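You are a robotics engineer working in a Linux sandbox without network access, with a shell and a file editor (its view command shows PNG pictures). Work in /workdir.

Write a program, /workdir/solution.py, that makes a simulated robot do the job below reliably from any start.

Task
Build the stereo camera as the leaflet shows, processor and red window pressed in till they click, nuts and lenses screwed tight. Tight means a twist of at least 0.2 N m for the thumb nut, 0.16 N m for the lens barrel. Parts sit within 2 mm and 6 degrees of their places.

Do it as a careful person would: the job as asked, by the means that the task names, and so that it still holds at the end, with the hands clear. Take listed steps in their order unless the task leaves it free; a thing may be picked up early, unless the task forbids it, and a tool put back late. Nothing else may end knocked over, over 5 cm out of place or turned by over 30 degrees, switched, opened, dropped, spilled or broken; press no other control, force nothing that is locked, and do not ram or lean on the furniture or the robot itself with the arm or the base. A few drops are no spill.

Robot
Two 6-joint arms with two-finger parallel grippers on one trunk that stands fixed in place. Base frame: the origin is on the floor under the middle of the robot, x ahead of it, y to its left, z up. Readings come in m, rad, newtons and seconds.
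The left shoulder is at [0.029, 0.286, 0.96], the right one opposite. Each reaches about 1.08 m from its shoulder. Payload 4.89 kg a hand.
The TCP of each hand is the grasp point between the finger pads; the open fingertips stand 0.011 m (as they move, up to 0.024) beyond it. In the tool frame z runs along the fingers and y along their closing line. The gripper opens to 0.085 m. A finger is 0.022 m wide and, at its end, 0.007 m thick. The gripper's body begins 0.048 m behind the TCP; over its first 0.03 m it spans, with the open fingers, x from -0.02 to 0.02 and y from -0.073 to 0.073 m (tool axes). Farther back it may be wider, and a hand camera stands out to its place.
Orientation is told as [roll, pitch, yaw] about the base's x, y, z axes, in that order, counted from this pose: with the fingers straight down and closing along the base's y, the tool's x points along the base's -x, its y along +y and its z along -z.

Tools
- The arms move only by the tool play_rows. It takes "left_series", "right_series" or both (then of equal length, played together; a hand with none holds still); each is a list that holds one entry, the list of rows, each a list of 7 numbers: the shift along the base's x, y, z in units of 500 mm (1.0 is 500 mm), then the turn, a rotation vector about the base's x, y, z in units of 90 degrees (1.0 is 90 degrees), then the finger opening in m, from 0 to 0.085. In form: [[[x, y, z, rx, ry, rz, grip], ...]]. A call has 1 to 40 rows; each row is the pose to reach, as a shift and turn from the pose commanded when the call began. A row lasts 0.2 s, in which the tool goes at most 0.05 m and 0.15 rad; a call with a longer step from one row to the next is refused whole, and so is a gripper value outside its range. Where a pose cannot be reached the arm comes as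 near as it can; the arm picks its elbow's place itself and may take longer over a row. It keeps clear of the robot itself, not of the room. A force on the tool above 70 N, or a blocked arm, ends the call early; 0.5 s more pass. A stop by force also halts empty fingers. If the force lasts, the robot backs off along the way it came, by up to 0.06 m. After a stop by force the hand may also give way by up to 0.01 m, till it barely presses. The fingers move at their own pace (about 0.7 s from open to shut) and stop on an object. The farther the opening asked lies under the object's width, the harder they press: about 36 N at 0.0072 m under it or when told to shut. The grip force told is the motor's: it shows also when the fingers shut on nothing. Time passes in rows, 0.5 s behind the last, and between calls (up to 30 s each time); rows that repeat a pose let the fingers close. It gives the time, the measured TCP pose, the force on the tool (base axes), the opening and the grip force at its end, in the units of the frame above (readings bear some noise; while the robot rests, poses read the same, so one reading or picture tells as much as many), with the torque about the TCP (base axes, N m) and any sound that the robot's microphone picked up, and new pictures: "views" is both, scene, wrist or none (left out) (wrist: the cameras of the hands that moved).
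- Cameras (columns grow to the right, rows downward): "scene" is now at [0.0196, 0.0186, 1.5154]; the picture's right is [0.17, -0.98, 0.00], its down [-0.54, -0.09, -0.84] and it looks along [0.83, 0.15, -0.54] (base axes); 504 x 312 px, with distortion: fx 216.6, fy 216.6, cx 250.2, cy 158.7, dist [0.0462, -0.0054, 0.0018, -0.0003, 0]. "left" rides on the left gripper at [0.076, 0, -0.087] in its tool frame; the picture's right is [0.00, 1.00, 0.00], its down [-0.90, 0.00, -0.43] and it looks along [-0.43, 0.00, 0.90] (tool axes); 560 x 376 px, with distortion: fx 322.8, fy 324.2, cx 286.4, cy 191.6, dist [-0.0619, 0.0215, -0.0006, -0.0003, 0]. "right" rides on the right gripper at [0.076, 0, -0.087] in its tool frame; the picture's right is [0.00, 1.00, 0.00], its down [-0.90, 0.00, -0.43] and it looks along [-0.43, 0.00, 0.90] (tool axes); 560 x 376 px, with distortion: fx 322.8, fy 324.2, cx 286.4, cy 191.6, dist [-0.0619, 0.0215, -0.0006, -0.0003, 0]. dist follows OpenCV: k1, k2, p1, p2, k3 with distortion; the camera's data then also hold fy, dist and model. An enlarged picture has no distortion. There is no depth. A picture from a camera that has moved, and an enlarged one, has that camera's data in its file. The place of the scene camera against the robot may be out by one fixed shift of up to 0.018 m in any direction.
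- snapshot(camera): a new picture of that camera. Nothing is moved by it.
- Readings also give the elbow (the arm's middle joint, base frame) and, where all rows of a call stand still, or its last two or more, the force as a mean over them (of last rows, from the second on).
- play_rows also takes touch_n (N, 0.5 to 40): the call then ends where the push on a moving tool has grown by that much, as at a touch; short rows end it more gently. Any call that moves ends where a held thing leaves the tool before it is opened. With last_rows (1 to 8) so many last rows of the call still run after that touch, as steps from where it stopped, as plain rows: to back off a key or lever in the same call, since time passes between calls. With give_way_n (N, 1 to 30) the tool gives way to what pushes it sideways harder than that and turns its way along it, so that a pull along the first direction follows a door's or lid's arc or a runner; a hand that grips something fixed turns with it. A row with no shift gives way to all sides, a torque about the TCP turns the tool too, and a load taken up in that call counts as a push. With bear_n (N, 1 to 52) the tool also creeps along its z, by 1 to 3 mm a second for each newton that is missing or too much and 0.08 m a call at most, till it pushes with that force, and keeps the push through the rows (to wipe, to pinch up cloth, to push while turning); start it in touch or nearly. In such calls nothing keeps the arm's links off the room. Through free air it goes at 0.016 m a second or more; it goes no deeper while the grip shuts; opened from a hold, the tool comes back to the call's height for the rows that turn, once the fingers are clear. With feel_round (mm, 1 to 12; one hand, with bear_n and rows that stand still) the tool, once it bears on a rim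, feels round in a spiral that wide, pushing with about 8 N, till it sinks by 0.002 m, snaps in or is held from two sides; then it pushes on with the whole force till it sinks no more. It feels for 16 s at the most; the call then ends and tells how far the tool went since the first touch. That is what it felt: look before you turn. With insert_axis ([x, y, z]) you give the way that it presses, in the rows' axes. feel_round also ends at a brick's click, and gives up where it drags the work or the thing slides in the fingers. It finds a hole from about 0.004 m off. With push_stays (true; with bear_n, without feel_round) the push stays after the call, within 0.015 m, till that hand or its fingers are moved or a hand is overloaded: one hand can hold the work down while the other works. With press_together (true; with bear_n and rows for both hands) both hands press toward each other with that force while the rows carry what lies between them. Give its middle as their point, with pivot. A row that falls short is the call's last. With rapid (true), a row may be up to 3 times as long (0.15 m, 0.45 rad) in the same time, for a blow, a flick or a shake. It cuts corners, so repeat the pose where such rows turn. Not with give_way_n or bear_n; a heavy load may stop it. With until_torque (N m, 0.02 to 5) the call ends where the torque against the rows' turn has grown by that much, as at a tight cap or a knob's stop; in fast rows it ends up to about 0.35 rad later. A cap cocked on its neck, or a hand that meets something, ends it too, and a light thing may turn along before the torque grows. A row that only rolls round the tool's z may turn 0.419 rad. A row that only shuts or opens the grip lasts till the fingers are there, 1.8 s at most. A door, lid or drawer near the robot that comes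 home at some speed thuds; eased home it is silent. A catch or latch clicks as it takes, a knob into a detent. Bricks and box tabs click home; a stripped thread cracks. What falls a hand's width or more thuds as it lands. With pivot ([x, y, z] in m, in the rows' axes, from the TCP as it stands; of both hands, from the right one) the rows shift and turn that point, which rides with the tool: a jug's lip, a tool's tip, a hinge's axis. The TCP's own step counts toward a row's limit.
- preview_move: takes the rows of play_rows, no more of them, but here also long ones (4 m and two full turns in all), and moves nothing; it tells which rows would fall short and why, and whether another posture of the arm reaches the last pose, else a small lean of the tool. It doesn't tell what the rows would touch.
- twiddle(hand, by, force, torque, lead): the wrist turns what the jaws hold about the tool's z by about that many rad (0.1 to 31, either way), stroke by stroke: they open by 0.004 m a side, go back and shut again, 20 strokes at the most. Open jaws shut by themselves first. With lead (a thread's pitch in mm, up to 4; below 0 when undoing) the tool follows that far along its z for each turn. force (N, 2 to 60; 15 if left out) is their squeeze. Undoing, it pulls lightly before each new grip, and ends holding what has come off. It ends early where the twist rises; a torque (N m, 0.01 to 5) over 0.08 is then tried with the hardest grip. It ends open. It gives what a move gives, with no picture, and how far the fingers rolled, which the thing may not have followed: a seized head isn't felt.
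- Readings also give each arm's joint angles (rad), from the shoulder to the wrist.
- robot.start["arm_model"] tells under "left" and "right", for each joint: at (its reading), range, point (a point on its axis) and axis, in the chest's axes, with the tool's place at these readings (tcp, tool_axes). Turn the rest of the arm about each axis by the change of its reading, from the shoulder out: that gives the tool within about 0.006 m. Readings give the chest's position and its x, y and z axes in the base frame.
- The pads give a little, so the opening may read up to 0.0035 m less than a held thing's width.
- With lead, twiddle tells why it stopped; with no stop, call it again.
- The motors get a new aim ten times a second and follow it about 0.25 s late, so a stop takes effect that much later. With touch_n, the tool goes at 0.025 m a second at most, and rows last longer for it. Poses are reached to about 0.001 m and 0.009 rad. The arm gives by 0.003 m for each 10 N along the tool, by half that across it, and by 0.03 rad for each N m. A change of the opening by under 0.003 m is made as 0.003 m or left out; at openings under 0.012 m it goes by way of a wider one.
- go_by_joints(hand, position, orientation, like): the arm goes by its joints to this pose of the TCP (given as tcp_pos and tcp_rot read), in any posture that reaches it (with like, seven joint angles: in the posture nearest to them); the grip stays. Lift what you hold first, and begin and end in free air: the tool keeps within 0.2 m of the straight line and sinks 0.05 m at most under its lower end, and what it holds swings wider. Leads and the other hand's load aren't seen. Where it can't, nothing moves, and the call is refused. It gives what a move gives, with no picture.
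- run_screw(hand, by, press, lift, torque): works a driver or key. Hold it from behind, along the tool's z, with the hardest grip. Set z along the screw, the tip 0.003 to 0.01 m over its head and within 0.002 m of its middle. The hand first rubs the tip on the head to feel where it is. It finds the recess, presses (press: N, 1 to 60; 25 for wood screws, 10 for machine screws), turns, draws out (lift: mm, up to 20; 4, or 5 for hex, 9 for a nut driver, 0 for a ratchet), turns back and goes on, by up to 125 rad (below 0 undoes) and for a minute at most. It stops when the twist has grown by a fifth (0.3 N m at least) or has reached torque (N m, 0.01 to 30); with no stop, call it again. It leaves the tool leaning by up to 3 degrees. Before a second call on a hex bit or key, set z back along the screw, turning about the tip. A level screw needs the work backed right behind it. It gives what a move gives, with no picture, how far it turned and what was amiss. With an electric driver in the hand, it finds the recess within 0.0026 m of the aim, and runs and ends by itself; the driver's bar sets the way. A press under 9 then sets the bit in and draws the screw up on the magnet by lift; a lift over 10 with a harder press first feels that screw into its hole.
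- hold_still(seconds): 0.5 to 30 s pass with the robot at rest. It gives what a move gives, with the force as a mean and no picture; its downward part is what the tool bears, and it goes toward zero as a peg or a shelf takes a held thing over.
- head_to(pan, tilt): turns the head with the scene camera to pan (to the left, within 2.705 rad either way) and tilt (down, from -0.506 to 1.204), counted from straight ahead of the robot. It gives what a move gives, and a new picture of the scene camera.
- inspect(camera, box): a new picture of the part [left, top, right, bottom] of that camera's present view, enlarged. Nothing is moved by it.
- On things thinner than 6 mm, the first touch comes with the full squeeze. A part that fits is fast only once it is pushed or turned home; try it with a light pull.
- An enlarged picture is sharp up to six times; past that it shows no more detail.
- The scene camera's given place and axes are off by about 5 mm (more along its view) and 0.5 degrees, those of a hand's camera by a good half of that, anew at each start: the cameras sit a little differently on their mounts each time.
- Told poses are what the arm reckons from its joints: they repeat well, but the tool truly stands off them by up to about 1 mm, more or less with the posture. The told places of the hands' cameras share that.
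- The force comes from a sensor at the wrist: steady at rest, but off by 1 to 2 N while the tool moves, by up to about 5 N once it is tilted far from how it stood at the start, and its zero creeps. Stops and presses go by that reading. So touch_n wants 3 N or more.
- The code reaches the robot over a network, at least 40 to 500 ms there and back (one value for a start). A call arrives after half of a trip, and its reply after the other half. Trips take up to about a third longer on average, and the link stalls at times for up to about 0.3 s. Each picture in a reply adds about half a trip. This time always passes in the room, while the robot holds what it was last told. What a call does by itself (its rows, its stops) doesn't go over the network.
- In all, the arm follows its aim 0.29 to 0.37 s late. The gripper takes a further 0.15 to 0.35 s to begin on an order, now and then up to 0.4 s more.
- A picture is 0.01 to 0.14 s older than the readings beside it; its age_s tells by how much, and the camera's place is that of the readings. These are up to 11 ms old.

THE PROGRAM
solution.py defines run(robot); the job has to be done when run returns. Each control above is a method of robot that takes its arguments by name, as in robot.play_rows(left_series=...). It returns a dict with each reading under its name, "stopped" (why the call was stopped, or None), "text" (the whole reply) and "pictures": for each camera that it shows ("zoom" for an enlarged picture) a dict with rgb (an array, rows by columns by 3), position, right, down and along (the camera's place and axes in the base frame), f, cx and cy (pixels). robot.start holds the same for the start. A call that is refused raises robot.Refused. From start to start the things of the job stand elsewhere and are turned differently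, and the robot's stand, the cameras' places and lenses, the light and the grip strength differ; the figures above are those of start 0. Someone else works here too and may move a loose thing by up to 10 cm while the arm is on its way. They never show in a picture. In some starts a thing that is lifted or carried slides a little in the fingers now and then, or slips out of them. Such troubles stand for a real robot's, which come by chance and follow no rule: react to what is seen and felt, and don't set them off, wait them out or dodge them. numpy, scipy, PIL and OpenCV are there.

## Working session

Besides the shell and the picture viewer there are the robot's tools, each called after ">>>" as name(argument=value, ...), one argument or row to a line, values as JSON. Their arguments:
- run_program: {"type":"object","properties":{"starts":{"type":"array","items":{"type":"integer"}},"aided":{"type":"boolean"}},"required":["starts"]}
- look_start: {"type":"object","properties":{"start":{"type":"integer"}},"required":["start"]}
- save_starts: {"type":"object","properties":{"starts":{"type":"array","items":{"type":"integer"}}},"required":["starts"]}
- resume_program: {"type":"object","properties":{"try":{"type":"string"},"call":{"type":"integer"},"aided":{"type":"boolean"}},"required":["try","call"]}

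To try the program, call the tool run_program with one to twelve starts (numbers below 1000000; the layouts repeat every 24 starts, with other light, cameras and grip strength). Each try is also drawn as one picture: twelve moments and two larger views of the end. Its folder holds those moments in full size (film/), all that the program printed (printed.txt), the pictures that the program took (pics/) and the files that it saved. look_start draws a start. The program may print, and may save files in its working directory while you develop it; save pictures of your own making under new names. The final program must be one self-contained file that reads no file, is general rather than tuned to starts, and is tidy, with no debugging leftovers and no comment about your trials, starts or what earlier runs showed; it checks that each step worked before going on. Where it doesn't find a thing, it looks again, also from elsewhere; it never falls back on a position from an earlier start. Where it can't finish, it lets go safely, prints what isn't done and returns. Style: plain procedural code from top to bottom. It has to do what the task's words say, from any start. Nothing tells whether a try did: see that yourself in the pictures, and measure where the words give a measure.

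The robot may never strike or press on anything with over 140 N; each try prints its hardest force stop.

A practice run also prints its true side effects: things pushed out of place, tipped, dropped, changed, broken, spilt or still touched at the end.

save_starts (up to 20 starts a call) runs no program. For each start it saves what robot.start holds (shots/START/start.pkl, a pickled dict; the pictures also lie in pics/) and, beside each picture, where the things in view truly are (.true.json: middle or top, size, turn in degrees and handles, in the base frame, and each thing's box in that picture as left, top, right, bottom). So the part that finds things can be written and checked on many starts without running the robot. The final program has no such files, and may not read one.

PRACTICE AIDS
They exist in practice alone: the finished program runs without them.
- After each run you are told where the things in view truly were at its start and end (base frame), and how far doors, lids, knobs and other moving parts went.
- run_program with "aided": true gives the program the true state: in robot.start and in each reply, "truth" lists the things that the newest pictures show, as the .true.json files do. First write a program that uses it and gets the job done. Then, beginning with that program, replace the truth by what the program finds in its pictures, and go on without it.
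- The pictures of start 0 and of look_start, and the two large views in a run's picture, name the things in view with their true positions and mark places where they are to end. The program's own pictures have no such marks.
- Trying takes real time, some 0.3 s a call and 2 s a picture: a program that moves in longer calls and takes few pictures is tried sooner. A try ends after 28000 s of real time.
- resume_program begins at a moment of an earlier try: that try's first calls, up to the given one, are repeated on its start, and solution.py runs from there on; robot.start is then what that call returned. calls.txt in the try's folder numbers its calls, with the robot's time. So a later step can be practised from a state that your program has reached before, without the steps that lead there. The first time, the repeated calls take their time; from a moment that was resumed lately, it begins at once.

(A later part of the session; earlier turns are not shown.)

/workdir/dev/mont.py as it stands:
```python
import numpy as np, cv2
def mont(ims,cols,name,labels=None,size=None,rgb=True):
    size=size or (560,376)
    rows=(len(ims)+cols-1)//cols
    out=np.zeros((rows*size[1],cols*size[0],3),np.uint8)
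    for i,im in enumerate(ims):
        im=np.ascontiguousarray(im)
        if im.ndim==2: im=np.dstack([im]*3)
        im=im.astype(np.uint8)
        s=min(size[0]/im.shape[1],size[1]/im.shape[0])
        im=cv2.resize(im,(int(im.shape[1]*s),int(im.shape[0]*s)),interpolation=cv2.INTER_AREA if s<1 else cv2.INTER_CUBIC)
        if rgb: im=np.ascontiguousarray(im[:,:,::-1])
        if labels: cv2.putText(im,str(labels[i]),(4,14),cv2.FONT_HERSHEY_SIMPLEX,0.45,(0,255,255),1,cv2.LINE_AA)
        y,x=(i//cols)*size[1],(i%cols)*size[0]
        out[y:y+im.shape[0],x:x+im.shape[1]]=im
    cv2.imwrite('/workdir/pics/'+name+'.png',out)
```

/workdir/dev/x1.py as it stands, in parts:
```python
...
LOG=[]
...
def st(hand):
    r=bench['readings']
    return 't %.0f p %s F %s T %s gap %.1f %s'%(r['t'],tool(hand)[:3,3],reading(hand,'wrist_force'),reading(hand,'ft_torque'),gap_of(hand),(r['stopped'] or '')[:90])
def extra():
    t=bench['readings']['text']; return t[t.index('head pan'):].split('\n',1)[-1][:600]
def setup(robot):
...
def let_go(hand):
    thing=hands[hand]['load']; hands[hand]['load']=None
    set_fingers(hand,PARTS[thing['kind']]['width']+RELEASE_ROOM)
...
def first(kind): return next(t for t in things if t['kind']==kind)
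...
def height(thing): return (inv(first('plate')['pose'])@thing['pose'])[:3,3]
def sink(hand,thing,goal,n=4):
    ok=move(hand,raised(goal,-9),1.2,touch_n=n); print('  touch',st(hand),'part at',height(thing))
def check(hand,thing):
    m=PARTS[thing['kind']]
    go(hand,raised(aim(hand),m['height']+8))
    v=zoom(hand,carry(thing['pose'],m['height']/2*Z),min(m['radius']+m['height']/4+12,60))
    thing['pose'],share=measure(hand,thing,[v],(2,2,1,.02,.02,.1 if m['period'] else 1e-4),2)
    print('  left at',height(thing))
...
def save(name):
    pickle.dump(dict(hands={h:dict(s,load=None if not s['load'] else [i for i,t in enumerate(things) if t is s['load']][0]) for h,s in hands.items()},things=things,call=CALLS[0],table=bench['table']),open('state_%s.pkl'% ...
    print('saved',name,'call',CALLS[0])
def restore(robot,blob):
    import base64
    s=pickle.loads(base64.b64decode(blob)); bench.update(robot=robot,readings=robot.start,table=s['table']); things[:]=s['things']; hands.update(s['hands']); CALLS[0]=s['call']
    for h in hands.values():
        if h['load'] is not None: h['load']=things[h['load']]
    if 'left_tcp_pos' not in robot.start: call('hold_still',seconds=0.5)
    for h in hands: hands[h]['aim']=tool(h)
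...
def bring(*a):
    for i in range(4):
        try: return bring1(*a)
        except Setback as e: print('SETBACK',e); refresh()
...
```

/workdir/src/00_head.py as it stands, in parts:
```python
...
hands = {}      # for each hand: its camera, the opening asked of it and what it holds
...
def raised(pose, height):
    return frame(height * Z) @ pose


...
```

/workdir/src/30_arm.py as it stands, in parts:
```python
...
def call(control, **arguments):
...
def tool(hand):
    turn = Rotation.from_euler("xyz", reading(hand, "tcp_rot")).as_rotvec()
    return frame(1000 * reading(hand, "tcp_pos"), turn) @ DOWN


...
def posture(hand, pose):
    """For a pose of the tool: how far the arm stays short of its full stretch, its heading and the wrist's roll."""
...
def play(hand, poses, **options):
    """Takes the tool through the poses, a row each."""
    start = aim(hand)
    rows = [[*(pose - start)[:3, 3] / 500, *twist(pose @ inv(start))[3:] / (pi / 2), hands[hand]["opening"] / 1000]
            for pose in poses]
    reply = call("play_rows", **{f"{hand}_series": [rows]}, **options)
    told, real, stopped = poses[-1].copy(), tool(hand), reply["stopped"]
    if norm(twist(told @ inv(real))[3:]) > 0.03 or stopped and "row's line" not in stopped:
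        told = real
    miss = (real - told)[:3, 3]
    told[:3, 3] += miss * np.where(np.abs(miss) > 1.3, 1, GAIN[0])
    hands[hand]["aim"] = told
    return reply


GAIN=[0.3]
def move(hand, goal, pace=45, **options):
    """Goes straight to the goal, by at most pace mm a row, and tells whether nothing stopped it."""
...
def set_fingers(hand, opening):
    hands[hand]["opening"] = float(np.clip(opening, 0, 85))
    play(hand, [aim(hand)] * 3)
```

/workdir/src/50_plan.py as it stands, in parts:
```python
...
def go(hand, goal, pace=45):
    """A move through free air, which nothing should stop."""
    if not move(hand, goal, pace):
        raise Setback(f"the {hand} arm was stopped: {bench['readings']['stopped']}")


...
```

```bash
cd /workdir; cat dev/x1.py; cat dev/x1a.py; cat dev/x1b.py; cat dev/mk.py dev/vs.py
```

```text
# experiment harness: truth for the rough places
import pickle
KINDS={PARTS[k]['name']:k for k in PARTS}; KINDS['processor module']='processor'; KINDS['projector window']='window'
np.set_printoptions(suppress=True,linewidth=200,precision=2)
SHOT=[0]
def overlay(name,view,edges,pose):
    im=(255*(np.clip(view['image'],0,255)/255)**0.75).astype(np.uint8)
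    im=cv2.resize(im,None,fx=1.5,fy=1.5,interpolation=cv2.INTER_CUBIC)
    for p in project(view,carry(pose,edges[:,0]))[0]: cv2.circle(im,tuple(((p+0.5)*24-8).astype(int)),18,(255,255,0),-1,cv2.LINE_AA,4)
    cv2.imwrite('v%03d_%s.jpg'%(SHOT[0],name),im[:,:,::-1]); SHOT[0]+=1
_measure=measure
LOG=[]
def measure(hand,thing,views,slack,span=0,swing=0):
    pose,share=_measure(hand,thing,views,slack,span,swing)
    d=twist(inv(thing['pose'])@pose)
    print('   see',SHOT[0],thing['kind'],'share %.2f'%share,'d',d[:3],np.degrees(d[3:]),'z %.2f'%pose[2,3])
    for v in views:
        e=sighting(hand,thing,pose,v)[1]; overlay(thing['kind'],v,e,pose)
        LOG.append(dict(kind=thing['kind'],hand=hand,view=dict(v,image=v['image'].round().astype(np.uint8)),pose=pose,tool=tool(hand),gap=gap_of(hand),edges=e))
    return pose,share
def st(hand):
    r=bench['readings']
    return 't %.0f p %s F %s T %s gap %.1f %s'%(r['t'],tool(hand)[:3,3],reading(hand,'wrist_force'),reading(hand,'ft_torque'),gap_of(hand),(r['stopped'] or '')[:90])
def extra():
    t=bench['readings']['text']; return t[t.index('head pan'):].split('\n',1)[-1][:600]
def setup(robot):
    bench.update(robot=robot,readings=robot.start,table=740.)
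    for hand in SIDES:
        pic=robot.start['pictures'][hand]
        cam=np.eye(4); cam[:3,:3]=Rotation.from_matrix(np.column_stack([pic['right'],pic['down'],pic['along']])).as_matrix(); cam[:3,3]=1000*pic['position']
        hands[hand]=dict(aim=tool(hand),load=None,opening=85,out=True,mount=inv(tool(hand))@cam,f=pic['f'],centre=np.array([pic['cx'],pic['cy']]),size=np.array(pic['rgb'].shape[1::-1]),
            shoulder=1000*(np.array(robot.start['chest position'])+robot.start['arm_model'][hand]['point'][0]))
    for hand in SIDES: park(hand)
    for hand in SIDES:
        travel(hand,frame((680,300*SIDES[hand],950))@DOWN); calibrate(hand)
    park('right')
    truth=call('snapshot',camera='scene')['truth']
    for t in truth:
        if t['name'] in KINDS and abs(t['centre'][1])<0.56: things.append(dict(kind=KINDS[t['name']],pose=frame((1000*t['centre'][0],1000*t['centre'][1],740),Z*np.radians(t['yaw'])),seat=None))
    print(len(things),'things')
def locate(hand,thing):
    m=PARTS[thing['kind']]
    v=zoom(hand,carry(thing['pose'],m['height']/2*Z),min(m['radius']+m['height']/4+10,60))
    pose,share=measure(hand,thing,[v],(3,3,0.4,.004,.004,.1 if m['period'] else 1e-4),6,0.1 if m['period'] else 0)
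    if share<0.5: raise Setback('not seen')
    thing['pose']=pose
def pick(hand,thing,hold):
    m=PARTS[thing['kind']]
    hands[hand]['opening']=m['width']+FINGER_ROOM
    travel(hand,raised(thing['pose']@hold,m['height']+10))
    locate(hand,thing)
    goal=thing['pose']@hold
    go(hand,raised(goal,m['height']))
    ok=move(hand,goal,4,touch_n=6); print('  at grasp',ok,st(hand),twist(inv(goal)@tool(hand))*[1,1,1,1e3,1e3,1e3])
    set_fingers(hand,0); print('  shut',st(hand),reading(hand,'finger_force'))
    v=zoom(hand,carry(thing['pose'],m['height']/2*Z),min(m['radius']+m['height']/4+3,60))
    thing['pose'],share=measure(hand,thing,[v],(2,2,0.2,.004,.004,.1 if m['period'] else 1e-4),2,0.03 if m['period'] else 0)
    hands[hand].update(load=thing,in_hand=inv(tool(hand))@thing['pose'])
    print('  in hand',twist(inv(hold)@inv(hands[hand]['in_hand']))*[1,1,1,1e3,1e3,1e3])
def let_go(hand):
    thing=hands[hand]['load']; hands[hand]['load']=None
    set_fingers(hand,PARTS[thing['kind']]['width']+RELEASE_ROOM)
def follow(plate):
    for t in things:
        if t['seat'] is not None: t['pose']=plate['pose']@t['seat']
def first(kind): return next(t for t in things if t['kind']==kind)
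def align(hand,thing,seat,rise):
    plate=first('plate'); m=PARTS[thing['kind']]
    cover=first('cover'); base=cover if cover['seat'] is not None else plate
    if thing['kind']=='filter': base=next(t for t in things if t['kind']=='board' and t['seat'] is not None and abs(t['seat'][0,3]-seat[0,3])<5)
    goal=plate['pose']@seat@inv(hands[hand]['in_hand'])
    if thing['kind']=='cover':
        vs=[]
        travel(hand,frame(plate['pose'][:3,1]*-np.sign(plate['pose'][0,1])*65)@raised(goal,rise+15))
        vs=[zoom(hand,carry(plate['pose'],(0,0,10)),100)]
    else:
        back=raised(goal,rise+18)@frame((-m['radius']-18,0,0)); travel(hand,raised(back,max(0,clear_height(hand,back)-back[2,3])))
        vs=[zoom(hand,carry(plate['pose']@seat,(0,0,5)),42)]
    pose,share=measure(hand,base,vs,(3,3,0.7,.004,.004,.05),4,0.03)
    plate['pose']=pose if base is plate else pose@inv(base['seat']); follow(plate)
    v=zoom(hand,carry(thing['pose'],m['height']/2*Z),min(m['radius']+m['height']/4+3,60))
    pose,share=measure(hand,thing,[v],(2,2,0.3,.01,.01,.1 if m['period'] else 1e-4),4,0.15 if m['period'] else 0)
    hands[hand]['in_hand']=inv(tool(hand))@pose; thing['pose']=pose
    target=plate['pose']@seat
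    turn=frame(pose[:3,3],Z*(wrap(yaw_of(target)-yaw_of(pose)) if m['period'] else 0))@frame(-pose[:3,3])
    goal=frame(target[:3,3]-pose[:3,3])@turn@aim(hand)
    go(hand,raised(goal,tool(hand)[2,3]-goal[2,3]),20)
    go(hand,raised(goal,rise+6),4); go(hand,raised(goal,rise+3),4)
    print('  over',st(hand),(inv(target)@thing['pose'])[:3,3],'%.1f mrad'%(1000*yaw_of(inv(target)@thing['pose'])))
    return goal
def height(thing): return (inv(first('plate')['pose'])@thing['pose'])[:3,3]
def sink(hand,thing,goal,n=4):
    ok=move(hand,raised(goal,-9),1.2,touch_n=n); print('  touch',st(hand),'part at',height(thing))
def check(hand,thing):
    m=PARTS[thing['kind']]
    go(hand,raised(aim(hand),m['height']+8))
    v=zoom(hand,carry(thing['pose'],m['height']/2*Z),min(m['radius']+m['height']/4+12,60))
    thing['pose'],share=measure(hand,thing,[v],(2,2,1,.02,.02,.1 if m['period'] else 1e-4),2)
    print('  left at',height(thing))
CALLS=[0]
_call=call
def call(control,**a):
    CALLS[0]+=1
    return _call(control,**a)
def save(name):
    pickle.dump(dict(hands={h:dict(s,load=None if not s['load'] else [i for i,t in enumerate(things) if t is s['load']][0]) for h,s in hands.items()},things=things,call=CALLS[0],table=bench['table']),open('state_%s.pkl'%name,'wb'))
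    print('saved',name,'call',CALLS[0])
def restore(robot,blob):
    import base64
    s=pickle.loads(base64.b64decode(blob)); bench.update(robot=robot,readings=robot.start,table=s['table']); things[:]=s['things']; hands.update(s['hands']); CALLS[0]=s['call']
    for h in hands.values():
        if h['load'] is not None: h['load']=things[h['load']]
    if 'left_tcp_pos' not in robot.start: call('hold_still',seconds=0.5)
    for h in hands: hands[h]['aim']=tool(h)
def refresh():
    for hand in SIDES:
        if hands[hand]['load']: let_go(hand)
    for hand in SIDES: park(hand)
    truth=call('snapshot',camera='scene')['truth']
    things[:]=[t for t in things if t['seat'] is not None or t['kind']=='plate']
    built=list(things)
    for t in truth:
        if t['name'] in KINDS and abs(t['centre'][1])<0.56:
            k=KINDS[t['name']]; p=1000*np.array(t['centre'])
            if any(b['kind']==k and norm(b['pose'][:2,3]-p[:2])<9 for b in built): continue
            if t['tilt']>3 or abs(p[2]-740-PARTS[k]['height']/2)>2: print('ODD',t)
            things.append(dict(kind=k,pose=frame((p[0],p[1],740),Z*np.radians(t['yaw'])),seat=None))
def bring(*a):
    for i in range(4):
        try: return bring1(*a)
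        except Setback as e: print('SETBACK',e); refresh()
def bring1(kind,x,z,rise):
    plate=first('plate'); seat=frame((x,0,z))
    ways=[(best_way(t,t['pose'],plate['pose']@seat),t) for t in things if t['kind']==kind and t['seat'] is None]
    (cost,hand,hold,end),thing=min(ways,key=lambda w:w[0][0])
    print(kind,x,hand,'cost %.2f'%cost)
    if cost==np.inf:
        hand='right' if thing['pose'][1,3]<0 else 'left'; m=PARTS[kind]; sol=solids_around(thing)
        hold=min(holds(kind),key=lambda h:strain(hand,thing['pose']@h,m['width']+16,sol))
        pick(hand,thing,hold); end=thing['pose'].copy(); end[:2,3]=(690,-70)
        travel(hand,raised(end@inv(hands[hand]['in_hand']),6)); move(hand,raised(aim(hand),-9),1.2,touch_n=4); let_go(hand)
        raise Setback('relayed')
    seat=inv(plate['pose'])@end
    pick(hand,thing,hold)
    return hand,thing,seat,align(hand,thing,seat,rise)

_play=play
VERB=[0]
def play(hand,poses,**o):
    a=aim(hand); r=_play(hand,poses,**o)
    if VERB[0]: print('      mv',len(poses),(poses[-1]-a)[:3,3],'turn',1000*twist(poses[-1]@inv(a))[3:],'err',(tool(hand)-poses[-1])[:3,3],1000*twist(tool(hand)@inv(poses[-1]))[3:])
    return r
def body(robot):
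    setup(robot); plate=first('plate')
    hand,thing,seat,goal=bring('processor',-19,11.25,6)
    save('proc')
    sink(hand,thing,goal); let_go(hand)
    go(hand,raised(tool(hand),20)); set_fingers(hand,0)
    top=raised(tool(hand),thing['pose'][2,3]+18.2+24.3-tool(hand)[2,3])
    go(hand,raised(top,4)); move(hand,raised(top,-3),1.2,touch_n=3); print('  top',st(hand),'top z',tool(hand)[2,3]-24.3-740)
    for i in range(12):
        call('play_rows',**{hand+'_series':[[[0,0,-1/500,0,0,0,0]]*2]}); print('   push',st(hand),extra())
    thing['seat']=seat; go(hand,raised(tool(hand),25)); hands[hand]['opening']=40; check(hand,thing)
    for kind,x,z,rise in (('projector',18,10,8),('board',55,11.1,8),('board',-55,11.1,8),('filter',55,14,11),('filter',-55,14,11),('cover',0,10,28)):
        hand,thing,seat,goal=bring(kind,x,z,rise)
        sink(hand,thing,goal); seat[2,3]=height(thing)[2]; let_go(hand); thing['seat']=seat; check(hand,thing)
        save(kind+str(x))
def run(robot):
    try: body(robot)
    finally: pickle.dump(LOG,open('log.pkl','wb'))
def body(robot):
    restore(robot,BLOB); VERB[0]=1
    for kind,x,z,rise in (('filter',55,21,5),('filter',-55,21,5),('cover',0,10,28)):
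        hand,thing,seat,goal=bring(kind,x,z,rise)
        sink(hand,thing,goal); seat[2,3]=height(thing)[2]; let_go(hand); thing['seat']=seat; check(hand,thing)
        save(kind+str(x))
    hand,thing,seat,goal=bring('nut',113,14.3,10)
    sink(hand,thing,goal); save('nut_on')
def run(robot):
    try: body(robot)
    finally: pickle.dump(LOG,open('log.pkl','wb'))
import sys,base64,glob,pickle
parts=sorted(glob.glob('/workdir/src/[0-5]*.py'))+['/workdir/dev/x1.py',sys.argv[1]]
s=''.join(open(p).read() for p in parts)
if len(sys.argv)>2:
    b=open(sys.argv[2],'rb').read(); s+='\nBLOB=%r\n'%base64.b64encode(b).decode(); print('call',pickle.loads(b)['call'])
open('/workdir/solution.py','w').write(s)
import sys,glob,cv2
sys.path.insert(0,'/workdir/dev')
from mont import mont
d=sys.argv[1]; fs=sorted(glob.glob(f'/workdir/runs/{d}/v*.jpg'))
sel=sys.argv[2:]
if sel and sel[0].isdigit(): fs=[f for f in fs if str(int(f.split('/v')[-1][:3])) in sel]
elif sel: fs=[f for f in fs if any(s in f.split('/')[-1] for s in sel)]
cols=2 if len(fs)<=4 else 3 if len(fs)<=9 else 4
mont([cv2.imread(f) for f in fs],cols,'m1',[f.split('/')[-1] for f in fs],size={2:(750,500),3:(560,376),4:(450,300)}[cols],rgb=False)
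```

View /workdir/start0/pics/000_scene.png

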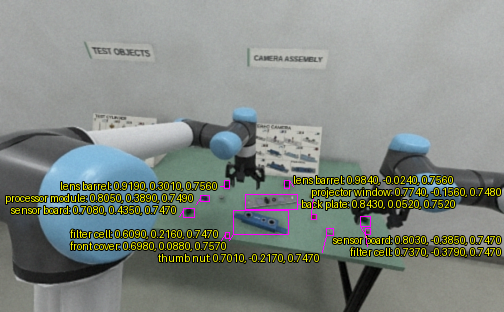

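```bash
cd /workdir; ls pics | head -80; ls shots shots/11 shots/11/pics; python3 - <<'E'
import json
for s in (11,9,5):
    t=json.load(open(f'/workdir/shots/{s}/pics/'+[f for f in __import__('os').listdir(f'/workdir/shots/{s}/pics') if 'scene' in f and 'true' in f][0]))
    print(s)
    for x in (t if isinstance(t,list) else t.get('things',t)):
        print('  ',x)
    break
E
```

```text
g_barrel.png
g_board.png
g_cell.png
g_cover.png
g_module.png
g_nut.png
g_projector.png
g_window.png
leaflet.png
m1.png
m2.png
m3.png
scenes.png
shots:
0
1
10
11
2
3
4
5
6
7
8
9

shots/11:
pics
start.pkl

shots/11/pics:
000_left.json
000_left.png
000_left.true.json
000_right.json
000_right.png
000_right.true.json
000_scene.json
000_scene.png
000_scene.true.json
11
   {'name': 'back plate', 'centre': [0.817, 0.009, 0.752], 'size': [0.258, 0.058, 0.024], 'yaw': 95.0, 'tilt': 0, 'foot_top_z': [0.74, 0.764], 'box': [206, 136, 253, 150]}
   {'name': 'sensor board', 'centre': [0.648, 0.089, 0.747], 'size': [0.041, 0.041, 0.014], 'yaw': 161.0, 'tilt': 0, 'foot_top_z': [0.74, 0.754], 'box': [211, 163, 221, 171]}
   {'name': 'filter cell', 'centre': [0.632, 0.245, 0.747], 'size': [0.018, 0.018, 0.014], 'yaw': 123.0, 'tilt': 0, 'foot_top_z': [0.74, 0.754]}
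   {'name': 'sensor board', 'centre': [0.807, -0.234, 0.747], 'size': [0.041, 0.041, 0.014], 'yaw': 165.0, 'tilt': 0, 'foot_top_z': [0.74, 0.754], 'box': [268, 137, 276, 144]}
   {'name': 'filter cell', 'centre': [0.639, -0.307, 0.747], 'size': [0.018, 0.018, 0.014], 'yaw': 171.0, 'tilt': 0, 'foot_top_z': [0.74, 0.754]}
   {'name': 'dot projector', 'centre': [0.637, -0.382, 0.752], 'size': [0.014, 0.014, 0.024], 'yaw': -58.0, 'tilt': 0, 'foot_top_z': [0.74, 0.764]}
   {'name': 'front cover', 'centre': [0.916, -0.102, 0.757], 'size': [0.254, 0.054, 0.035], 'yaw': -89.0, 'tilt': 0, 'foot_top_z': [0.74, 0.775], 'box': [226, 123, 268, 134]}
   {'name': 'processor module', 'centre': [0.718, 0.299, 0.749], 'size': [0.022, 0.038, 0.019], 'yaw': -140.0, 'tilt': 0, 'foot_top_z': [0.74, 0.759], 'box': [170, 157, 179, 164]}
   {'name': 'thumb nut', 'centre': [0.773, 0.249, 0.747], 'size': [0.026, 0.026, 0.015], 'yaw': -78.0, 'tilt': 0, 'foot_top_z': [0.74, 0.755], 'box': [183, 149, 187, 154]}
   {'name': 'thumb nut', 'centre': [0.743, -0.066, 0.747], 'size': [0.026, 0.026, 0.015], 'yaw': 20.0, 'tilt': 0, 'foot_top_z': [0.74, 0.755], 'box': [241, 148, 246, 152]}
   {'name': 'lens barrel', 'centre': [0.855, 0.218, 0.756], 'size': [0.033, 0.033, 0.033], 'yaw': 178.0, 'tilt': 0, 'foot_top_z': [0.74, 0.773]}
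   {'name': 'lens barrel', 'centre': [0.788, -0.432, 0.756], 'size': [0.033, 0.033, 0.033], 'yaw': 107.0, 'tilt': 0, 'foot_top_z': [0.74, 0.773], 'box': [304, 133, 311, 141]}
```

```bash
cd /workdir; python3 - <<'E'
p='src/30_arm.py'; s=open(p).read()
s=s.replace("1, GAIN[0])","1, 0.3)").replace("GAIN=[0.3]\n","")
open(p,'w').write(s)
E
cat > dev/x1a.py <<'E'
def body(robot):
    setup(robot); plate=first('plate')
    hand,thing,seat,goal=bring('processor',-19,12,6)
    sink(hand,thing,goal); let_go(hand)
    go(hand,raised(tool(hand),20)); set_fingers(hand,0)
    top=raised(tool(hand),thing['pose'][2,3]+18.2+24.3-tool(hand)[2,3])
    go(hand,raised(top,4)); move(hand,raised(top,-3),1.2,touch_n=3); print('  top',st(hand),'top z',tool(hand)[2,3]-24.3-740)
    r=call('play_rows',**{hand+'_series':[[[0,0,0,0,0,0,0]]*10]},bear_n=26); print('   push',st(hand),extra()); hands[hand]['aim']=tool(hand)
    thing['seat']=seat; go(hand,raised(tool(hand),25)); hands[hand]['opening']=40; check(hand,thing)
    for kind,x,z,rise in (('projector',18,10,8),('board',55,12,8),('board',-55,12,8),('filter',55,21,5),('filter',-55,21,5),('cover',0,10,28)):
        hand,thing,seat,goal=bring(kind,x,z,rise)
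        save('over_'+kind+str(x))
        sink(hand,thing,goal); seat[2,3]=height(thing)[2]; let_go(hand); thing['seat']=seat; check(hand,thing)
        save(kind+str(x))
def run(robot):
    try: body(robot)
    finally: pickle.dump(LOG,open('log.pkl','wb'))
E
python3 dev/mk.py dev/x1a.py
```

```text
(no output)
```

>>> run_program(
  starts=[11],
  aided=true,
)

```text
start 11: the program ran to its end; ended at 297 s after 169 calls; force stops 0; side effects: none; picture: runs/015_start11/film.png
truly, at the start (base frame, m): back plate middle [0.817, 0.009, 0.752], turned 95.0 degrees; sensor board middle [0.648, 0.089, 0.747], turned 161.0 degrees; filter cell middle [0.632, 0.245, 0.747], turned 123.0 degrees; sensor board middle [0.807, -0.234, 0.747], turned 165.0 degrees; filter cell middle [0.639, -0.307, 0.747], turned 171.0 degrees; dot projector middle [0.637, -0.382, 0.752], turned -58.0 degrees; front cover middle [0.916, -0.102, 0.757], turned -89.0 degrees; processor module middle [0.718, 0.299, 0.749], turned -140.0 degrees; thumb nut middle [0.773, 0.249, 0.747], turned -78.0 degrees; thumb nut middle [0.743, -0.066, 0.747], turned 20.0 degrees; lens barrel middle [0.855, 0.218, 0.756], turned 178.0 degrees; lens barrel middle [0.788, -0.432, 0.756], turned 107.0 degrees
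truly, at the end (base frame, m): back plate middle [0.817, 0.009, 0.752], turned 95.0 degrees; sensor board middle [0.813, 0.064, 0.759], turned 95.0 degrees; filter cell middle [0.813, 0.064, 0.768], turned 94.0 degrees; sensor board middle [0.822, -0.046, 0.759], turned 95.0 degrees; filter cell middle [0.823, -0.046, 0.768], turned -175.0 degrees; dot projector middle [0.816, 0.027, 0.762], turned 44.0 degrees; front cover middle [0.818, 0.009, 0.767], turned 95.0 degrees; processor module middle [0.819, -0.01, 0.762], turned -85.0 degrees; thumb nut middle [0.773, 0.249, 0.747], turned -78.0 degrees; thumb nut middle [0.743, -0.066, 0.747], turned 20.0 degrees; lens barrel middle [0.855, 0.218, 0.756], turned 178.0 degrees; leaflet middle [1.147, -0.025, 0.873], turned -88.0 degrees; wooden sleeve middle [0.815, 0.645, 0.808], turned -90.0 degrees
[813.   65.1 791.9] F [ 0.2 -0.9  0.9] T [ 0.13 -0.01  0.01] gap 17.9 stopped in row 11 (left hand): the force on the tool changed by as much as was asked; the  part at [55.36 -0.13 21.24]
   see 26 filter share 1.00 d [-0.18  0.21  0.01] [ 0.1  -0.17  0.  ] z 760.67
  left at [55.19  0.08 21.25]
saved filter55 call 128
filter -55 right cost 2.02
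   see 27 filter share 1.00 d [ 0.07  0.7  -0.09] [-0.01 -0.01  0.  ] z 739.91
  at grasp True t 233 p [ 639.3 -307.9  771. ] F [0.3 0.1 0.2] T [0.01 0.06 0.01] gap 33.9  [-0.45 -0.26  0.11  2.13  0.94  5.72]
  shut t 235 p [ 639.3 -307.9  771. ] F [ 0.2 -0.2 -0.1] T [0.05 0.02 0.01] gap 17.5  24.7
   see 28 filter share 0.88 d [-0.01  0.31 -0.01] [-0.01 -0.   -0.  ] z 739.90
  in hand [-0.52  0.04  0.1   2.28  0.93  5.72]
   see 29 board share 0.99 d [-1.36  0.19 -0.21] [ 0.06  0.01 -0.13] z 751.51
   see 30 filter share 0.91 d [-0.02 -0.   -0.02] [-0.04 -0.   -0.  ] z 794.98
  over t 249 p [823.6 -46.1 798.9] F [ 0.  -0.1  0.1] T [ 0.01  0.01 -0.01] gap 17.5  [-0.57 -0.04  7.83] -2.8 mrad
saved over_filter-55 call 144
  touch t 252 p [823.3 -46.3 791.7] F [0.6 0.4 1. ] T [-0.03  0.03  0.02] gap 17.5 stopped in row 10 (right hand): the force on the tool changed by as much as was asked; the part at [-55.15  -0.26  21.63]
   see 31 filter share 1.00 d [ 0.18 -0.05 -0.19] [-0.01 -0.35  0.  ] z 760.39
  left at [-55.1   -0.08  21.44]
saved filter-55 call 148
cover 0 right cost 6.32
   see 32 cover share 0.98 d [ 0.72 -0.18 -0.61] [-0.01  0.14  0.54] z 739.39
  at grasp True t 267 p [ 915.6 -102.6  767.2] F [0.1 0.3 0.4] T [-0.02  0.01  0.01] gap 70.6  [ 0.2  -0.23  0.27  0.75 -3.46  9.15]
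  shut t 270 p [ 915.7 -102.7  767.4] F [-0.1  0.   0.7] T [-0.11 -0.01 -0.01] gap 53.8  24.7
   see 33 cover share 0.90 d [ 0.39 -0.25 -0.1 ] [-0.04 -0.04 -0.09] z 739.29
  in hand [ 0.46  0.09 -0.03 -0.99 -3.74 -0.43]
   see 34 plate share 0.99 d [ 0.27 -0.03  0.12] [-0.04  0.01  0.25] z 739.20
   see 35 cover share 0.91 d [-0.11  0.09  0.04] [0.13 0.05 0.04] z 792.23
  over t 287 p [817.6   8.3 808.5] F [ 0.2  0.3 -0.8] T [-0.04  0.04  0.01] gap 53.8  [-0.03  0.42 31.23] 6.4 mrad
saved over_cover0 call 165
  touch t 294 p [818.   8. 777.] F [0.  0.1 0.7] T [-0.18  0.   -0.01] gap 53.8 stopped in row 30 (right hand): the force on the tool changed by as much as was asked; the part at [-0.43  0.03  9.73]
   see 36 cover share 0.96 d [ 0.17 -0.14  0.2 ] [-0.12  0.09  0.05] z 749.13
  left at [-0.26 -0.11  9.94]
saved cover0 call 169
```

```bash
cd /workdir; head -c 5000 runs/015_start11/printed.txt; ls runs/015_start11; python3 dev/vs.py 015_start11 32 33 34 35 36
```

```text
12 things
processor -19 left cost 3.58
   see 0 processor share 0.91 d [-0.24 -0.11  0.08] [-0.01 -0.02 -0.2 ] z 740.08
  at grasp True t 26 p [718.2 299.3 771.6] F [-0.1  0.  -0.1] T [-0.01 -0.02  0.  ] gap 32.0  [-0.    0.09  0.18 -0.33 -2.13 -0.21]
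  shut t 28 p [718.2 299.3 771.6] F [ 0.  -0.4  0. ] T [ 0.03 -0.01  0.01] gap 16.0  24.6
   see 1 processor share 0.60 d [ 0.14 -0.02  0.01] [ 0.   -0.01 -0.2 ] z 740.09
  in hand [-0.03  0.23  0.19 -0.5  -2.07 -3.71]
   see 2 plate share 1.00 d [ 0.65 -0.71 -0.1 ] [-0.   -0.12  0.01] z 739.90
   see 3 processor share 0.69 d [-0.03  0.01  0.04] [ 0.02 -0.07  0.17] z 787.32
  over t 41 p [819.8  -9.1 792.1] F [ 0.  -1.  -0.2] T [0.13 0.01 0.02] gap 16.0  [0.03 0.41 8.76] -4.1 mrad
  touch t 43 p [819.6  -9.1 786.9] F [ 0.6 -0.4  0.4] T [0.04 0.06 0.02] gap 16.0 stopped in row 8 (left hand): the force on the tool changed by as much as was asked; the c part at [-19.02  -0.21  15.56]
  top t 52 p [819.6  -9.2 795.9] F [ 0.4 -0.6  1.2] T [0.09 0.05 0.03] gap 0.0  top z 31.600000000000136
   push t 55 p [819.6  -9.3 794.5] F [-6.4  2.3 26.5] T [0.25 0.31 0.01] gap 0.0  heard: snap
   see 4 processor share 0.87 d [-0.07 -2.23 -0.14] [-0.07  0.19 -0.07] z 755.29
  left at [-18.94   2.02  15.43]
projector 18 right cost 2.47
   see 5 projector share 1.00 d [0.16 0.87 0.02] [0.02 0.03 0.  ] z 740.02
  at grasp True t 71 p [ 637.7 -381.9  774.1] F [-0.1  0.   0.1] T [-0.01 -0.01  0.  ] gap 30.0  [ 0.07 -0.22  0.12  0.61 -0.07  2.11]
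  shut t 72 p [ 637.7 -382.   774.1] F [-0.1  0.1  0. ] T [-0.01 -0.01  0.01] gap 14.0  24.7
   see 6 projector share 0.94 d [ 0.25 -0.19 -0.01] [ 0.03 -0.01 -0.  ] z 740.00
  in hand [ 0.07 -0.    0.1   0.88  0.43  2.11]
SETBACK the right arm was stopped: stopped in row 15 (right hand): the held thing left the tool; the commanded pose is now the measured one
projector 18 right cost 2.43
   see 7 projector share 0.98 d [ 0.38  0.07 -0.02] [ 0.03 -0.   -0.  ] z 739.98
  at grasp True t 96 p [ 732.4 -146.3  774.6] F [0.  0.1 0.4] T [-0.02  0.02  0.01] gap 30.0  [ 0.04 -0.24 -0.42 -3.55  3.29  1.35]
  shut t 98 p [ 732.4 -146.3  774.5] F [0.1 0.1 0.6] T [-0.01  0.01  0.01] gap 14.0  24.9
   see 8 projector share 0.92 d [ 0.01 -0.19 -0.01] [ 0.03 -0.01 -0.  ] z 739.96
  in hand [-0.06 -0.07 -0.34 -3.26  3.76  1.35]
   see 9 plate share 0.99 d [-1.23 -0.01 -0.25] [-0.07  0.06  0.04] z 739.64
   see 10 projector share 0.73 d [-1.51 -1.15 -0.01] [-0.09 -0.02 -0.  ] z 786.64
  over t 110 p [816.3  28.8 795.1] F [ 0.   0.  -0.3] T [-0.01  0.    0.01] gap 13.7  [ 0.31  0.26 10.9 ] 0.3 mrad
saved over_projector18 call 64
  touch t 112 p [816.6  28.1 793.6] F [ 0.2 -0.4  0.3] T [-0.07  0.05  0.01] gap 13.7 stopped in row 6 (right hand): the force on the tool changed by as much as was asked; the  part at [17.62 -0.25 19.4 ]
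   see 11 projector share 0.30 d [-1.82  0.47 -0.01] [ 0.09  0.17 -0.  ] z 759.05
  left at [16.67  1.38 19.4 ]
saved projector18 call 68
board 55 left cost 1.37
   see 12 board share 0.99 d [-0.56 -0.82 -0.17] [ 0.05 -0.04 -0.16] z 739.83
  at grasp True t 130 p [648.9  89.6 768.2] F [ 0.5 -1.2 -0.4] T [0.16 0.08 0.02] gap 40.2  [-0.07 -0.02 -0.57 -0.41  1.96 -4.76]
  shut t 132 p [648.9  89.6 768.3] F [ 0.4 -1.2 -0.2] T [0.16 0.07 0.02] gap 25.0  25.8
   see 13 board share 0.90 d [-0.1  -0.03 -0.01] [-0.   -0.02  0.03] z 739.83
  in hand [ 0.04  0.01 -0.67 -0.18  0.63 -4.21]
   see 14 plate share 0.90 d [ 1.4  -0.53 -0.07] [-0.02  0.   -0.15] z 739.57
   see 15 board share 0.92 d [0.08 0.03 0.1 ] [ 0.05 -0.03 -0.01] z 794.93
  over t 145 p [812.4  64.5 791.2] F [ 0.4 -0.9 -0.7] T [0.12 0.06 0.  ] gap 25.0  [ 0.01  1.13 11.2 ] 4.3 mrad
saved over_board55 call 84
  touch t 148 p [813.   64.4 779.9] F [ 0.1 -0.7 -0.2] T [0.08 0.   0.02] gap 25.0 stopped in row 13 (left hand): the force on the tool changed by as much as was asked; the  part at [54.85  0.56 11.9 ]
   see 16 board share 0.95 d [ 0.27 -0.12 -0.04] [ 0.2  -0.24 -0.04] z 751.49
  left at [55.13  0.45 11.86]
saved board55 call 88
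board -55 right cost 2.24
   see 17 board share 0.95 d [-0.23  0.5  -0.22] [ 0.   -0.05  0.64] z 739.78
  at grasp True t 165 p [ 806.9 -234.6  767.9] F [ 0.5 -0.2  0. ] T [0.03 0.06 0.01] gap 41.0  [ 0.22 -0.05 -0.32 -2.84 -2.86  2.21]
  shut t 167 p [ 806.9 -234.6  768. ] F [0.3 0.1 0.1] T [-0.01  0.04  0.01] gap 25.0  24.5
   see 18 board share 0.90 d [-0.03 -0.01 -0.06] [ 0.02 -0.04  0.02] z 739.72
  in hand [ 0.27 -0.06 -0.48 -2.93 -3.62  2.54]
   see 19 plate share 0.98 d [-1.41  0.6  -0.15] [-0.01 -0.02  0.07] z 739.42
   see 20 board share 0.94 d [ 0.02 -0.   -0.01] [ 0.07 -0.1  -0.05] z 787.01
  over t 179 p [822.6 -46.3 790.9] F [ 0.  -0.1 -0.2] T [0.02 0.   0.  ] gap 25.0  [-0.21 -0.59 11.27] -0.9 mrad
saved over_board-55 call 104
  touch t 182 p [822.3 -46.1 780.2] F [ 0.3 -0.4  0.4] T [0.08 0.05 0.  ] gap 25.0 stopped in row 11 (right hand): the force on the tool changed by as much as was asked; the part at [-54.95  -0.27  12.57]
   see 2calls.txt
film
film.png
log.pkl
pics
printed.txt
solution.py
state_board-55.pkl
state_board55.pkl
state_cover0.pkl
state_filter-55.pkl
state_filter55.pkl
state_over_board-55.pkl
state_over_board55.pkl
state_over_cover0.pkl
state_over_filter-55.pkl
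state_over_filter55.pkl
state_over_projector18.pkl
state_projector18.pkl
v000_processor.jpg
v001_processor.jpg
v002_plate.jpg
v003_processor.jpg
v004_processor.jpg
v005_projector.jpg
v006_projector.jpg
v007_projector.jpg
v008_projector.jpg
v009_plate.jpg
v010_projector.jpg
v011_projector.jpg
v012_board.jpg
v013_board.jpg
v014_plate.jpg
v015_board.jpg
v016_board.jpg
v017_board.jpg
v018_board.jpg
v019_plate.jpg
v020_board.jpg
v021_board.jpg
v022_filter.jpg
v023_filter.jpg
v024_board.jpg
v025_filter.jpg
v026_filter.jpg
v027_filter.jpg
v028_filter.jpg
v029_board.jpg
v030_filter.jpg
v031_filter.jpg
v032_cover.jpg
v033_cover.jpg
v034_plate.jpg
v035_cover.jpg
v036_cover.jpg
```

View /workdir/pics/m1.png

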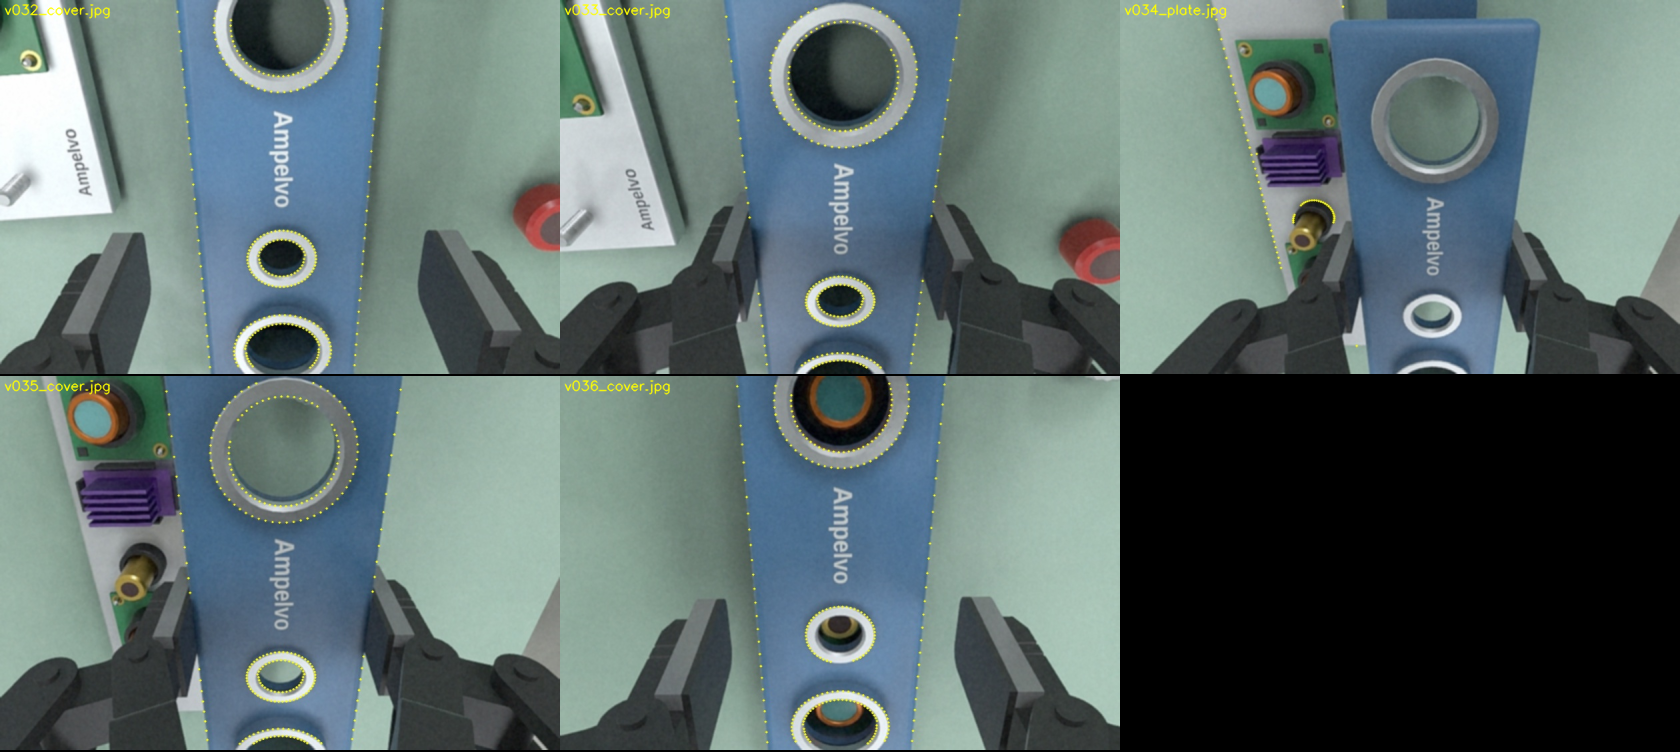

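```bash
cd /workdir; cat > dev/x1b.py <<'E'
def body(robot):
    restore(robot,BLOB)
    hand,thing,seat,goal=bring('nut',113,14.3,10)
    save('over_nut')
    sink(hand,thing,goal); save('nut_on')
    print(posture(hand,tool(hand)))
    for i in range(3):
        r=call('twiddle',hand=hand,by=6.3,force=15,torque=0.3,lead=1.0); hands[hand]['aim']=tool(hand)
        print('twiddle',st(hand),height(thing),posture(hand,tool(hand))); print(r['text'][:300]); print(extra()); print([k for k in r if 'left' not in k and 'right' not in k])
        t=call('snapshot',camera=hand)['truth']; print([x for x in t if 'nut' in x['name']])
def run(robot):
    try: body(robot)
    finally: pickle.dump(LOG,open('log.pkl','wb'))
E
python3 dev/mk.py dev/x1b.py runs/015_start11/state_cover0.pkl; tail -5 runs/015_start11/calls.txt
```

```text
call 169
165 287.0 s play_rows
166 293.6 s play_rows
167 295.3 s play_rows
168 296.5 s play_rows
169 296.6 s inspect
```

>>> resume_program(
  try="015_start11",
  call=169,
  aided=true,
)

```text
start 11: the program ran to its end; ended at 420 s after 23 calls; force stops 0; side effects: none; picture: runs/016_start11/film.png
truly, at the start (base frame, m): back plate middle [0.817, 0.009, 0.752], turned 95.0 degrees; sensor board middle [0.648, 0.089, 0.747], turned 161.0 degrees; filter cell middle [0.632, 0.245, 0.747], turned 123.0 degrees; sensor board middle [0.807, -0.234, 0.747], turned 165.0 degrees; filter cell middle [0.639, -0.307, 0.747], turned 171.0 degrees; dot projector middle [0.637, -0.382, 0.752], turned -58.0 degrees; front cover middle [0.916, -0.102, 0.757], turned -89.0 degrees; processor module middle [0.718, 0.299, 0.749], turned -140.0 degrees; thumb nut middle [0.773, 0.249, 0.747], turned -78.0 degrees; thumb nut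 middle [0.743, -0.066, 0.747], turned 20.0 degrees; lens barrel middle [0.855, 0.218, 0.756], turned 178.0 degrees; lens barrel middle [0.788, -0.432, 0.756], turned 107.0 degrees
truly, at the end (base frame, m): back plate middle [0.818, 0.008, 0.752], turned 95.0 degrees; sensor board middle [0.813, 0.063, 0.759], turned 95.0 degrees; filter cell middle [0.813, 0.063, 0.768], turned 95.0 degrees; front cover middle [0.818, 0.007, 0.767], turned 95.0 degrees; thumb nut middle [0.808, 0.12, 0.765], turned -133.0 degrees; thumb nut middle [0.743, -0.066, 0.747], turned 20.0 degrees; lens barrel middle [0.855, 0.218, 0.756], turned 178.0 degrees; lens barrel middle [0.788, -0.432, 0.756], turned 107.0 degrees; leaflet middle [1.147, -0.025, 0.873], turned -88.0 degrees
-0.98, -0.27]
left_ft_torque: [0.11, 0.07, 0.0]
left_opening: 0.0386
left_finger_force: 0.1
left_joint angles: [0.215, 0.946, 0.0, 1.1, 2.047, 1.573, -0.749]

fingers rolled: 6.301
strokes: 4
['stopped', 'text', 't', 'chest position', 'chest axes', 'head pan, tilt', 'fingers rolled', 'strokes', 'truth', 'pictures']
[{'name': 'thumb nut', 'centre': [0.807, 0.12, 0.767], 'size': [0.026, 0.026, 0.015], 'yaw': -130.0, 'tilt': 0, 'foot_top_z': [0.76, 0.775]}, {'name': 'thumb nut', 'centre': [0.743, -0.066, 0.747], 'size': [0.026, 0.026, 0.015], 'yaw': 20.0, 'tilt': 0, 'foot_top_z': [0.74, 0.755]}]
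twiddle t 389 p [807.5 120.7 787.1] F [ 0.7 -0.9 -0.7] T [0.15 0.08 0.02] gap 38.6  [112.66  -0.12  20.13] (np.float64(121.267924653166), np.float64(-0.2140852121182262), np.float64(-0.7649039997217082))
t: 388.8
left_tcp_pos: [0.8075, 0.1207, 0.7871]
left_tcp_rot: [0.007, -0.005, -0.979]
left_wrist_force: [0.7, -0.9, -0.7]
left_mean force: [0.65, -0.82, -0.91]
left_ft_torque: [0.15, 0.08, 0.02]
left_opening: 0.0386
left_finger_force: 0.1
left_joint angles: [0.215, 0.944, 0.0, 1.107, 2.059, 1.573, -
fingers rolled: 6.301
strokes: 4
['stopped', 'text', 't', 'chest position', 'chest axes', 'head pan, tilt', 'fingers rolled', 'strokes', 'truth', 'pictures']
[{'name': 'thumb nut', 'centre': [0.807, 0.12, 0.766], 'size': [0.026, 0.026, 0.015], 'yaw': -131.0, 'tilt': 0, 'foot_top_z': [0.759, 0.774]}, {'name': 'thumb nut', 'centre': [0.743, -0.066, 0.747], 'size': [0.026, 0.026, 0.015], 'yaw': 20.0, 'tilt': 0, 'foot_top_z': [0.74, 0.755]}]
twiddle t 419 p [807.4 120.9 786.4] F [-0.2 -0.6  0.1] T [ 0.09 -0.03  0.01] gap 38.6  [112.86  -0.39  19.44] (np.float64(124.36992647940178), np.float64(-0.21490498854890322), np.float64(-0.7830472217648582))
t: 419.3
left_tcp_pos: [0.8074, 0.1209, 0.7864]
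left_tcp_rot: [0.018, -0.011, -0.998]
left_wrist_force: [-0.2, -0.6, 0.1]
left_mean force: [-0.01, -0.6, 0.03]
left_ft_torque: [0.09, -0.03, 0.01]
left_opening: 0.0386
left_finger_force: 0.1
left_joint angles: [0.215, 0.939, 0.0, 1.121, 2.079, 1.576, -
fingers rolled: 6.301
strokes: 4
['stopped', 'text', 't', 'chest position', 'chest axes', 'head pan, tilt', 'fingers rolled', 'strokes', 'truth', 'pictures']
[{'name': 'thumb nut', 'centre': [0.808, 0.12, 0.765], 'size': [0.026, 0.026, 0.015], 'yaw': -133.0, 'tilt': 0, 'foot_top_z': [0.758, 0.773]}, {'name': 'thumb nut', 'centre': [0.743, -0.066, 0.747], 'size': [0.026, 0.026, 0.015], 'yaw': 20.0, 'tilt': 0, 'foot_top_z': [0.74, 0.755]}]
```

```bash
cd /workdir; head -c 2500 runs/016_start11/printed.txt; python3 dev/vs.py 016_start11
```

```text
nut 113 left cost 1.42
   see 0 nut share 1.00 d [-0.7   0.06 -0.07] [-0.01  0.    0.  ] z 739.93
  at grasp True t 312 p [772.8 249.7 767.7] F [ 0.6 -0.4 -0.9] T [0.07 0.09 0.03] gap 41.7  [ 0.12 -0.   -0.01 -2.01 -0.26 -1.36]
  shut t 314 p [772.8 249.7 767.7] F [ 0.1 -0.4 -0.8] T [0.07 0.02 0.03] gap 25.7  24.6
   see 1 nut share 0.86 d [-0.06 -0.16 -0.01] [-0.01 -0.    0.  ] z 739.92
  in hand [-0.05 -0.02 -0.02 -2.1  -0.48 -1.36]
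   see 2 cover share 1.00 d [ 0.    0.25 -0.  ] [-0.   -0.   -0.24] z 749.13
   see 3 nut share 0.86 d [ 0.01 -0.03 -0.03] [-0.07  0.02  0.  ] z 795.69
  over t 326 p [807.8 121.2 794.8] F [ 0.4 -1.  -0.6] T [0.15 0.07 0.02] gap 25.7  [-0.18  0.03 13.53] 3.6 mrad
saved over_nut call 185
  touch t 328 p [807.6 121.1 788.6] F [ 0.8 -1.2  0.2] T [0.19 0.1  0.04] gap 25.7 stopped in row 8 (left hand): the force on the tool changed by as much as was asked; the c part at [113.04   0.04  21.63]
saved nut_on call 186
(np.float64(118.84410474818503), np.float64(-0.21263167292750162), np.float64(-0.738369322652905))
twiddle t 358 p [807.2 120.6 787.9] F [ 0.5 -0.7  0. ] T [0.11 0.07 0.  ] gap 38.6  [112.67   0.33  20.93] (np.float64(119.94304828005693), np.float64(-0.214698074856955), np.float64(-0.7483059141508668))
t: 358.2
left_tcp_pos: [0.8072, 0.1206, 0.7879]
left_tcp_rot: [0.004, 0.0, -0.963]
left_wrist_force: [0.5, -0.7, 0.0]
left_mean force: [0.46, -0.98, -0.27]
left_ft_torque: [0.11, 0.07, 0.0]
left_opening: 0.0386
left_finger_force: 0.1
left_joint angles: [0.215, 0.946, 0.0, 1.1, 2.047, 1.573, -0.749]

fingers rolled: 6.301
strokes: 4
['stopped', 'text', 't', 'chest position', 'chest axes', 'head pan, tilt', 'fingers rolled', 'strokes', 'truth', 'pictures']
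[{'name': 'thumb nut', 'centre': [0.807, 0.12, 0.767], 'size': [0.026, 0.026, 0.015], 'yaw': -130.0, 'tilt': 0, 'foot_top_z': [0.76, 0.775]}, {'name': 'thumb nut', 'centre': [0.743, -0.066, 0.747], 'size': [0.026, 0.026, 0.015], 'yaw': 20.0, 'tilt': 0, 'foot_top_z': [0.74, 0.755]}]
twiddle t 389 p [807.5 120.7 787.1] F [ 0.7 -0.9 -0.7] T [0.15 0.08 0.02] gap 38.6  [112.66  -0.12  20.13] (np.float64(121.267924653166), np.float64(-0.2140852121182262), np.float64(-0.7649039997217082))
t: 388.8
left_tcp_pos: [0.8075, 0.1207, 0.7871]
left_tcp_rot: [0.007, -0.005, -0.979]
left_wrist_force: [0.7, -0.9, -0.7]
left_mean force: [0.65, -0.82, -0.91]
left_ft_torque: [0.15, 0.08, 0.02]
left_opening: 0.0386
left_finger_force: 0.1
left_joint angles: [0.215, 0.944, 0.0, 1.107, 2.059, 1.57
```

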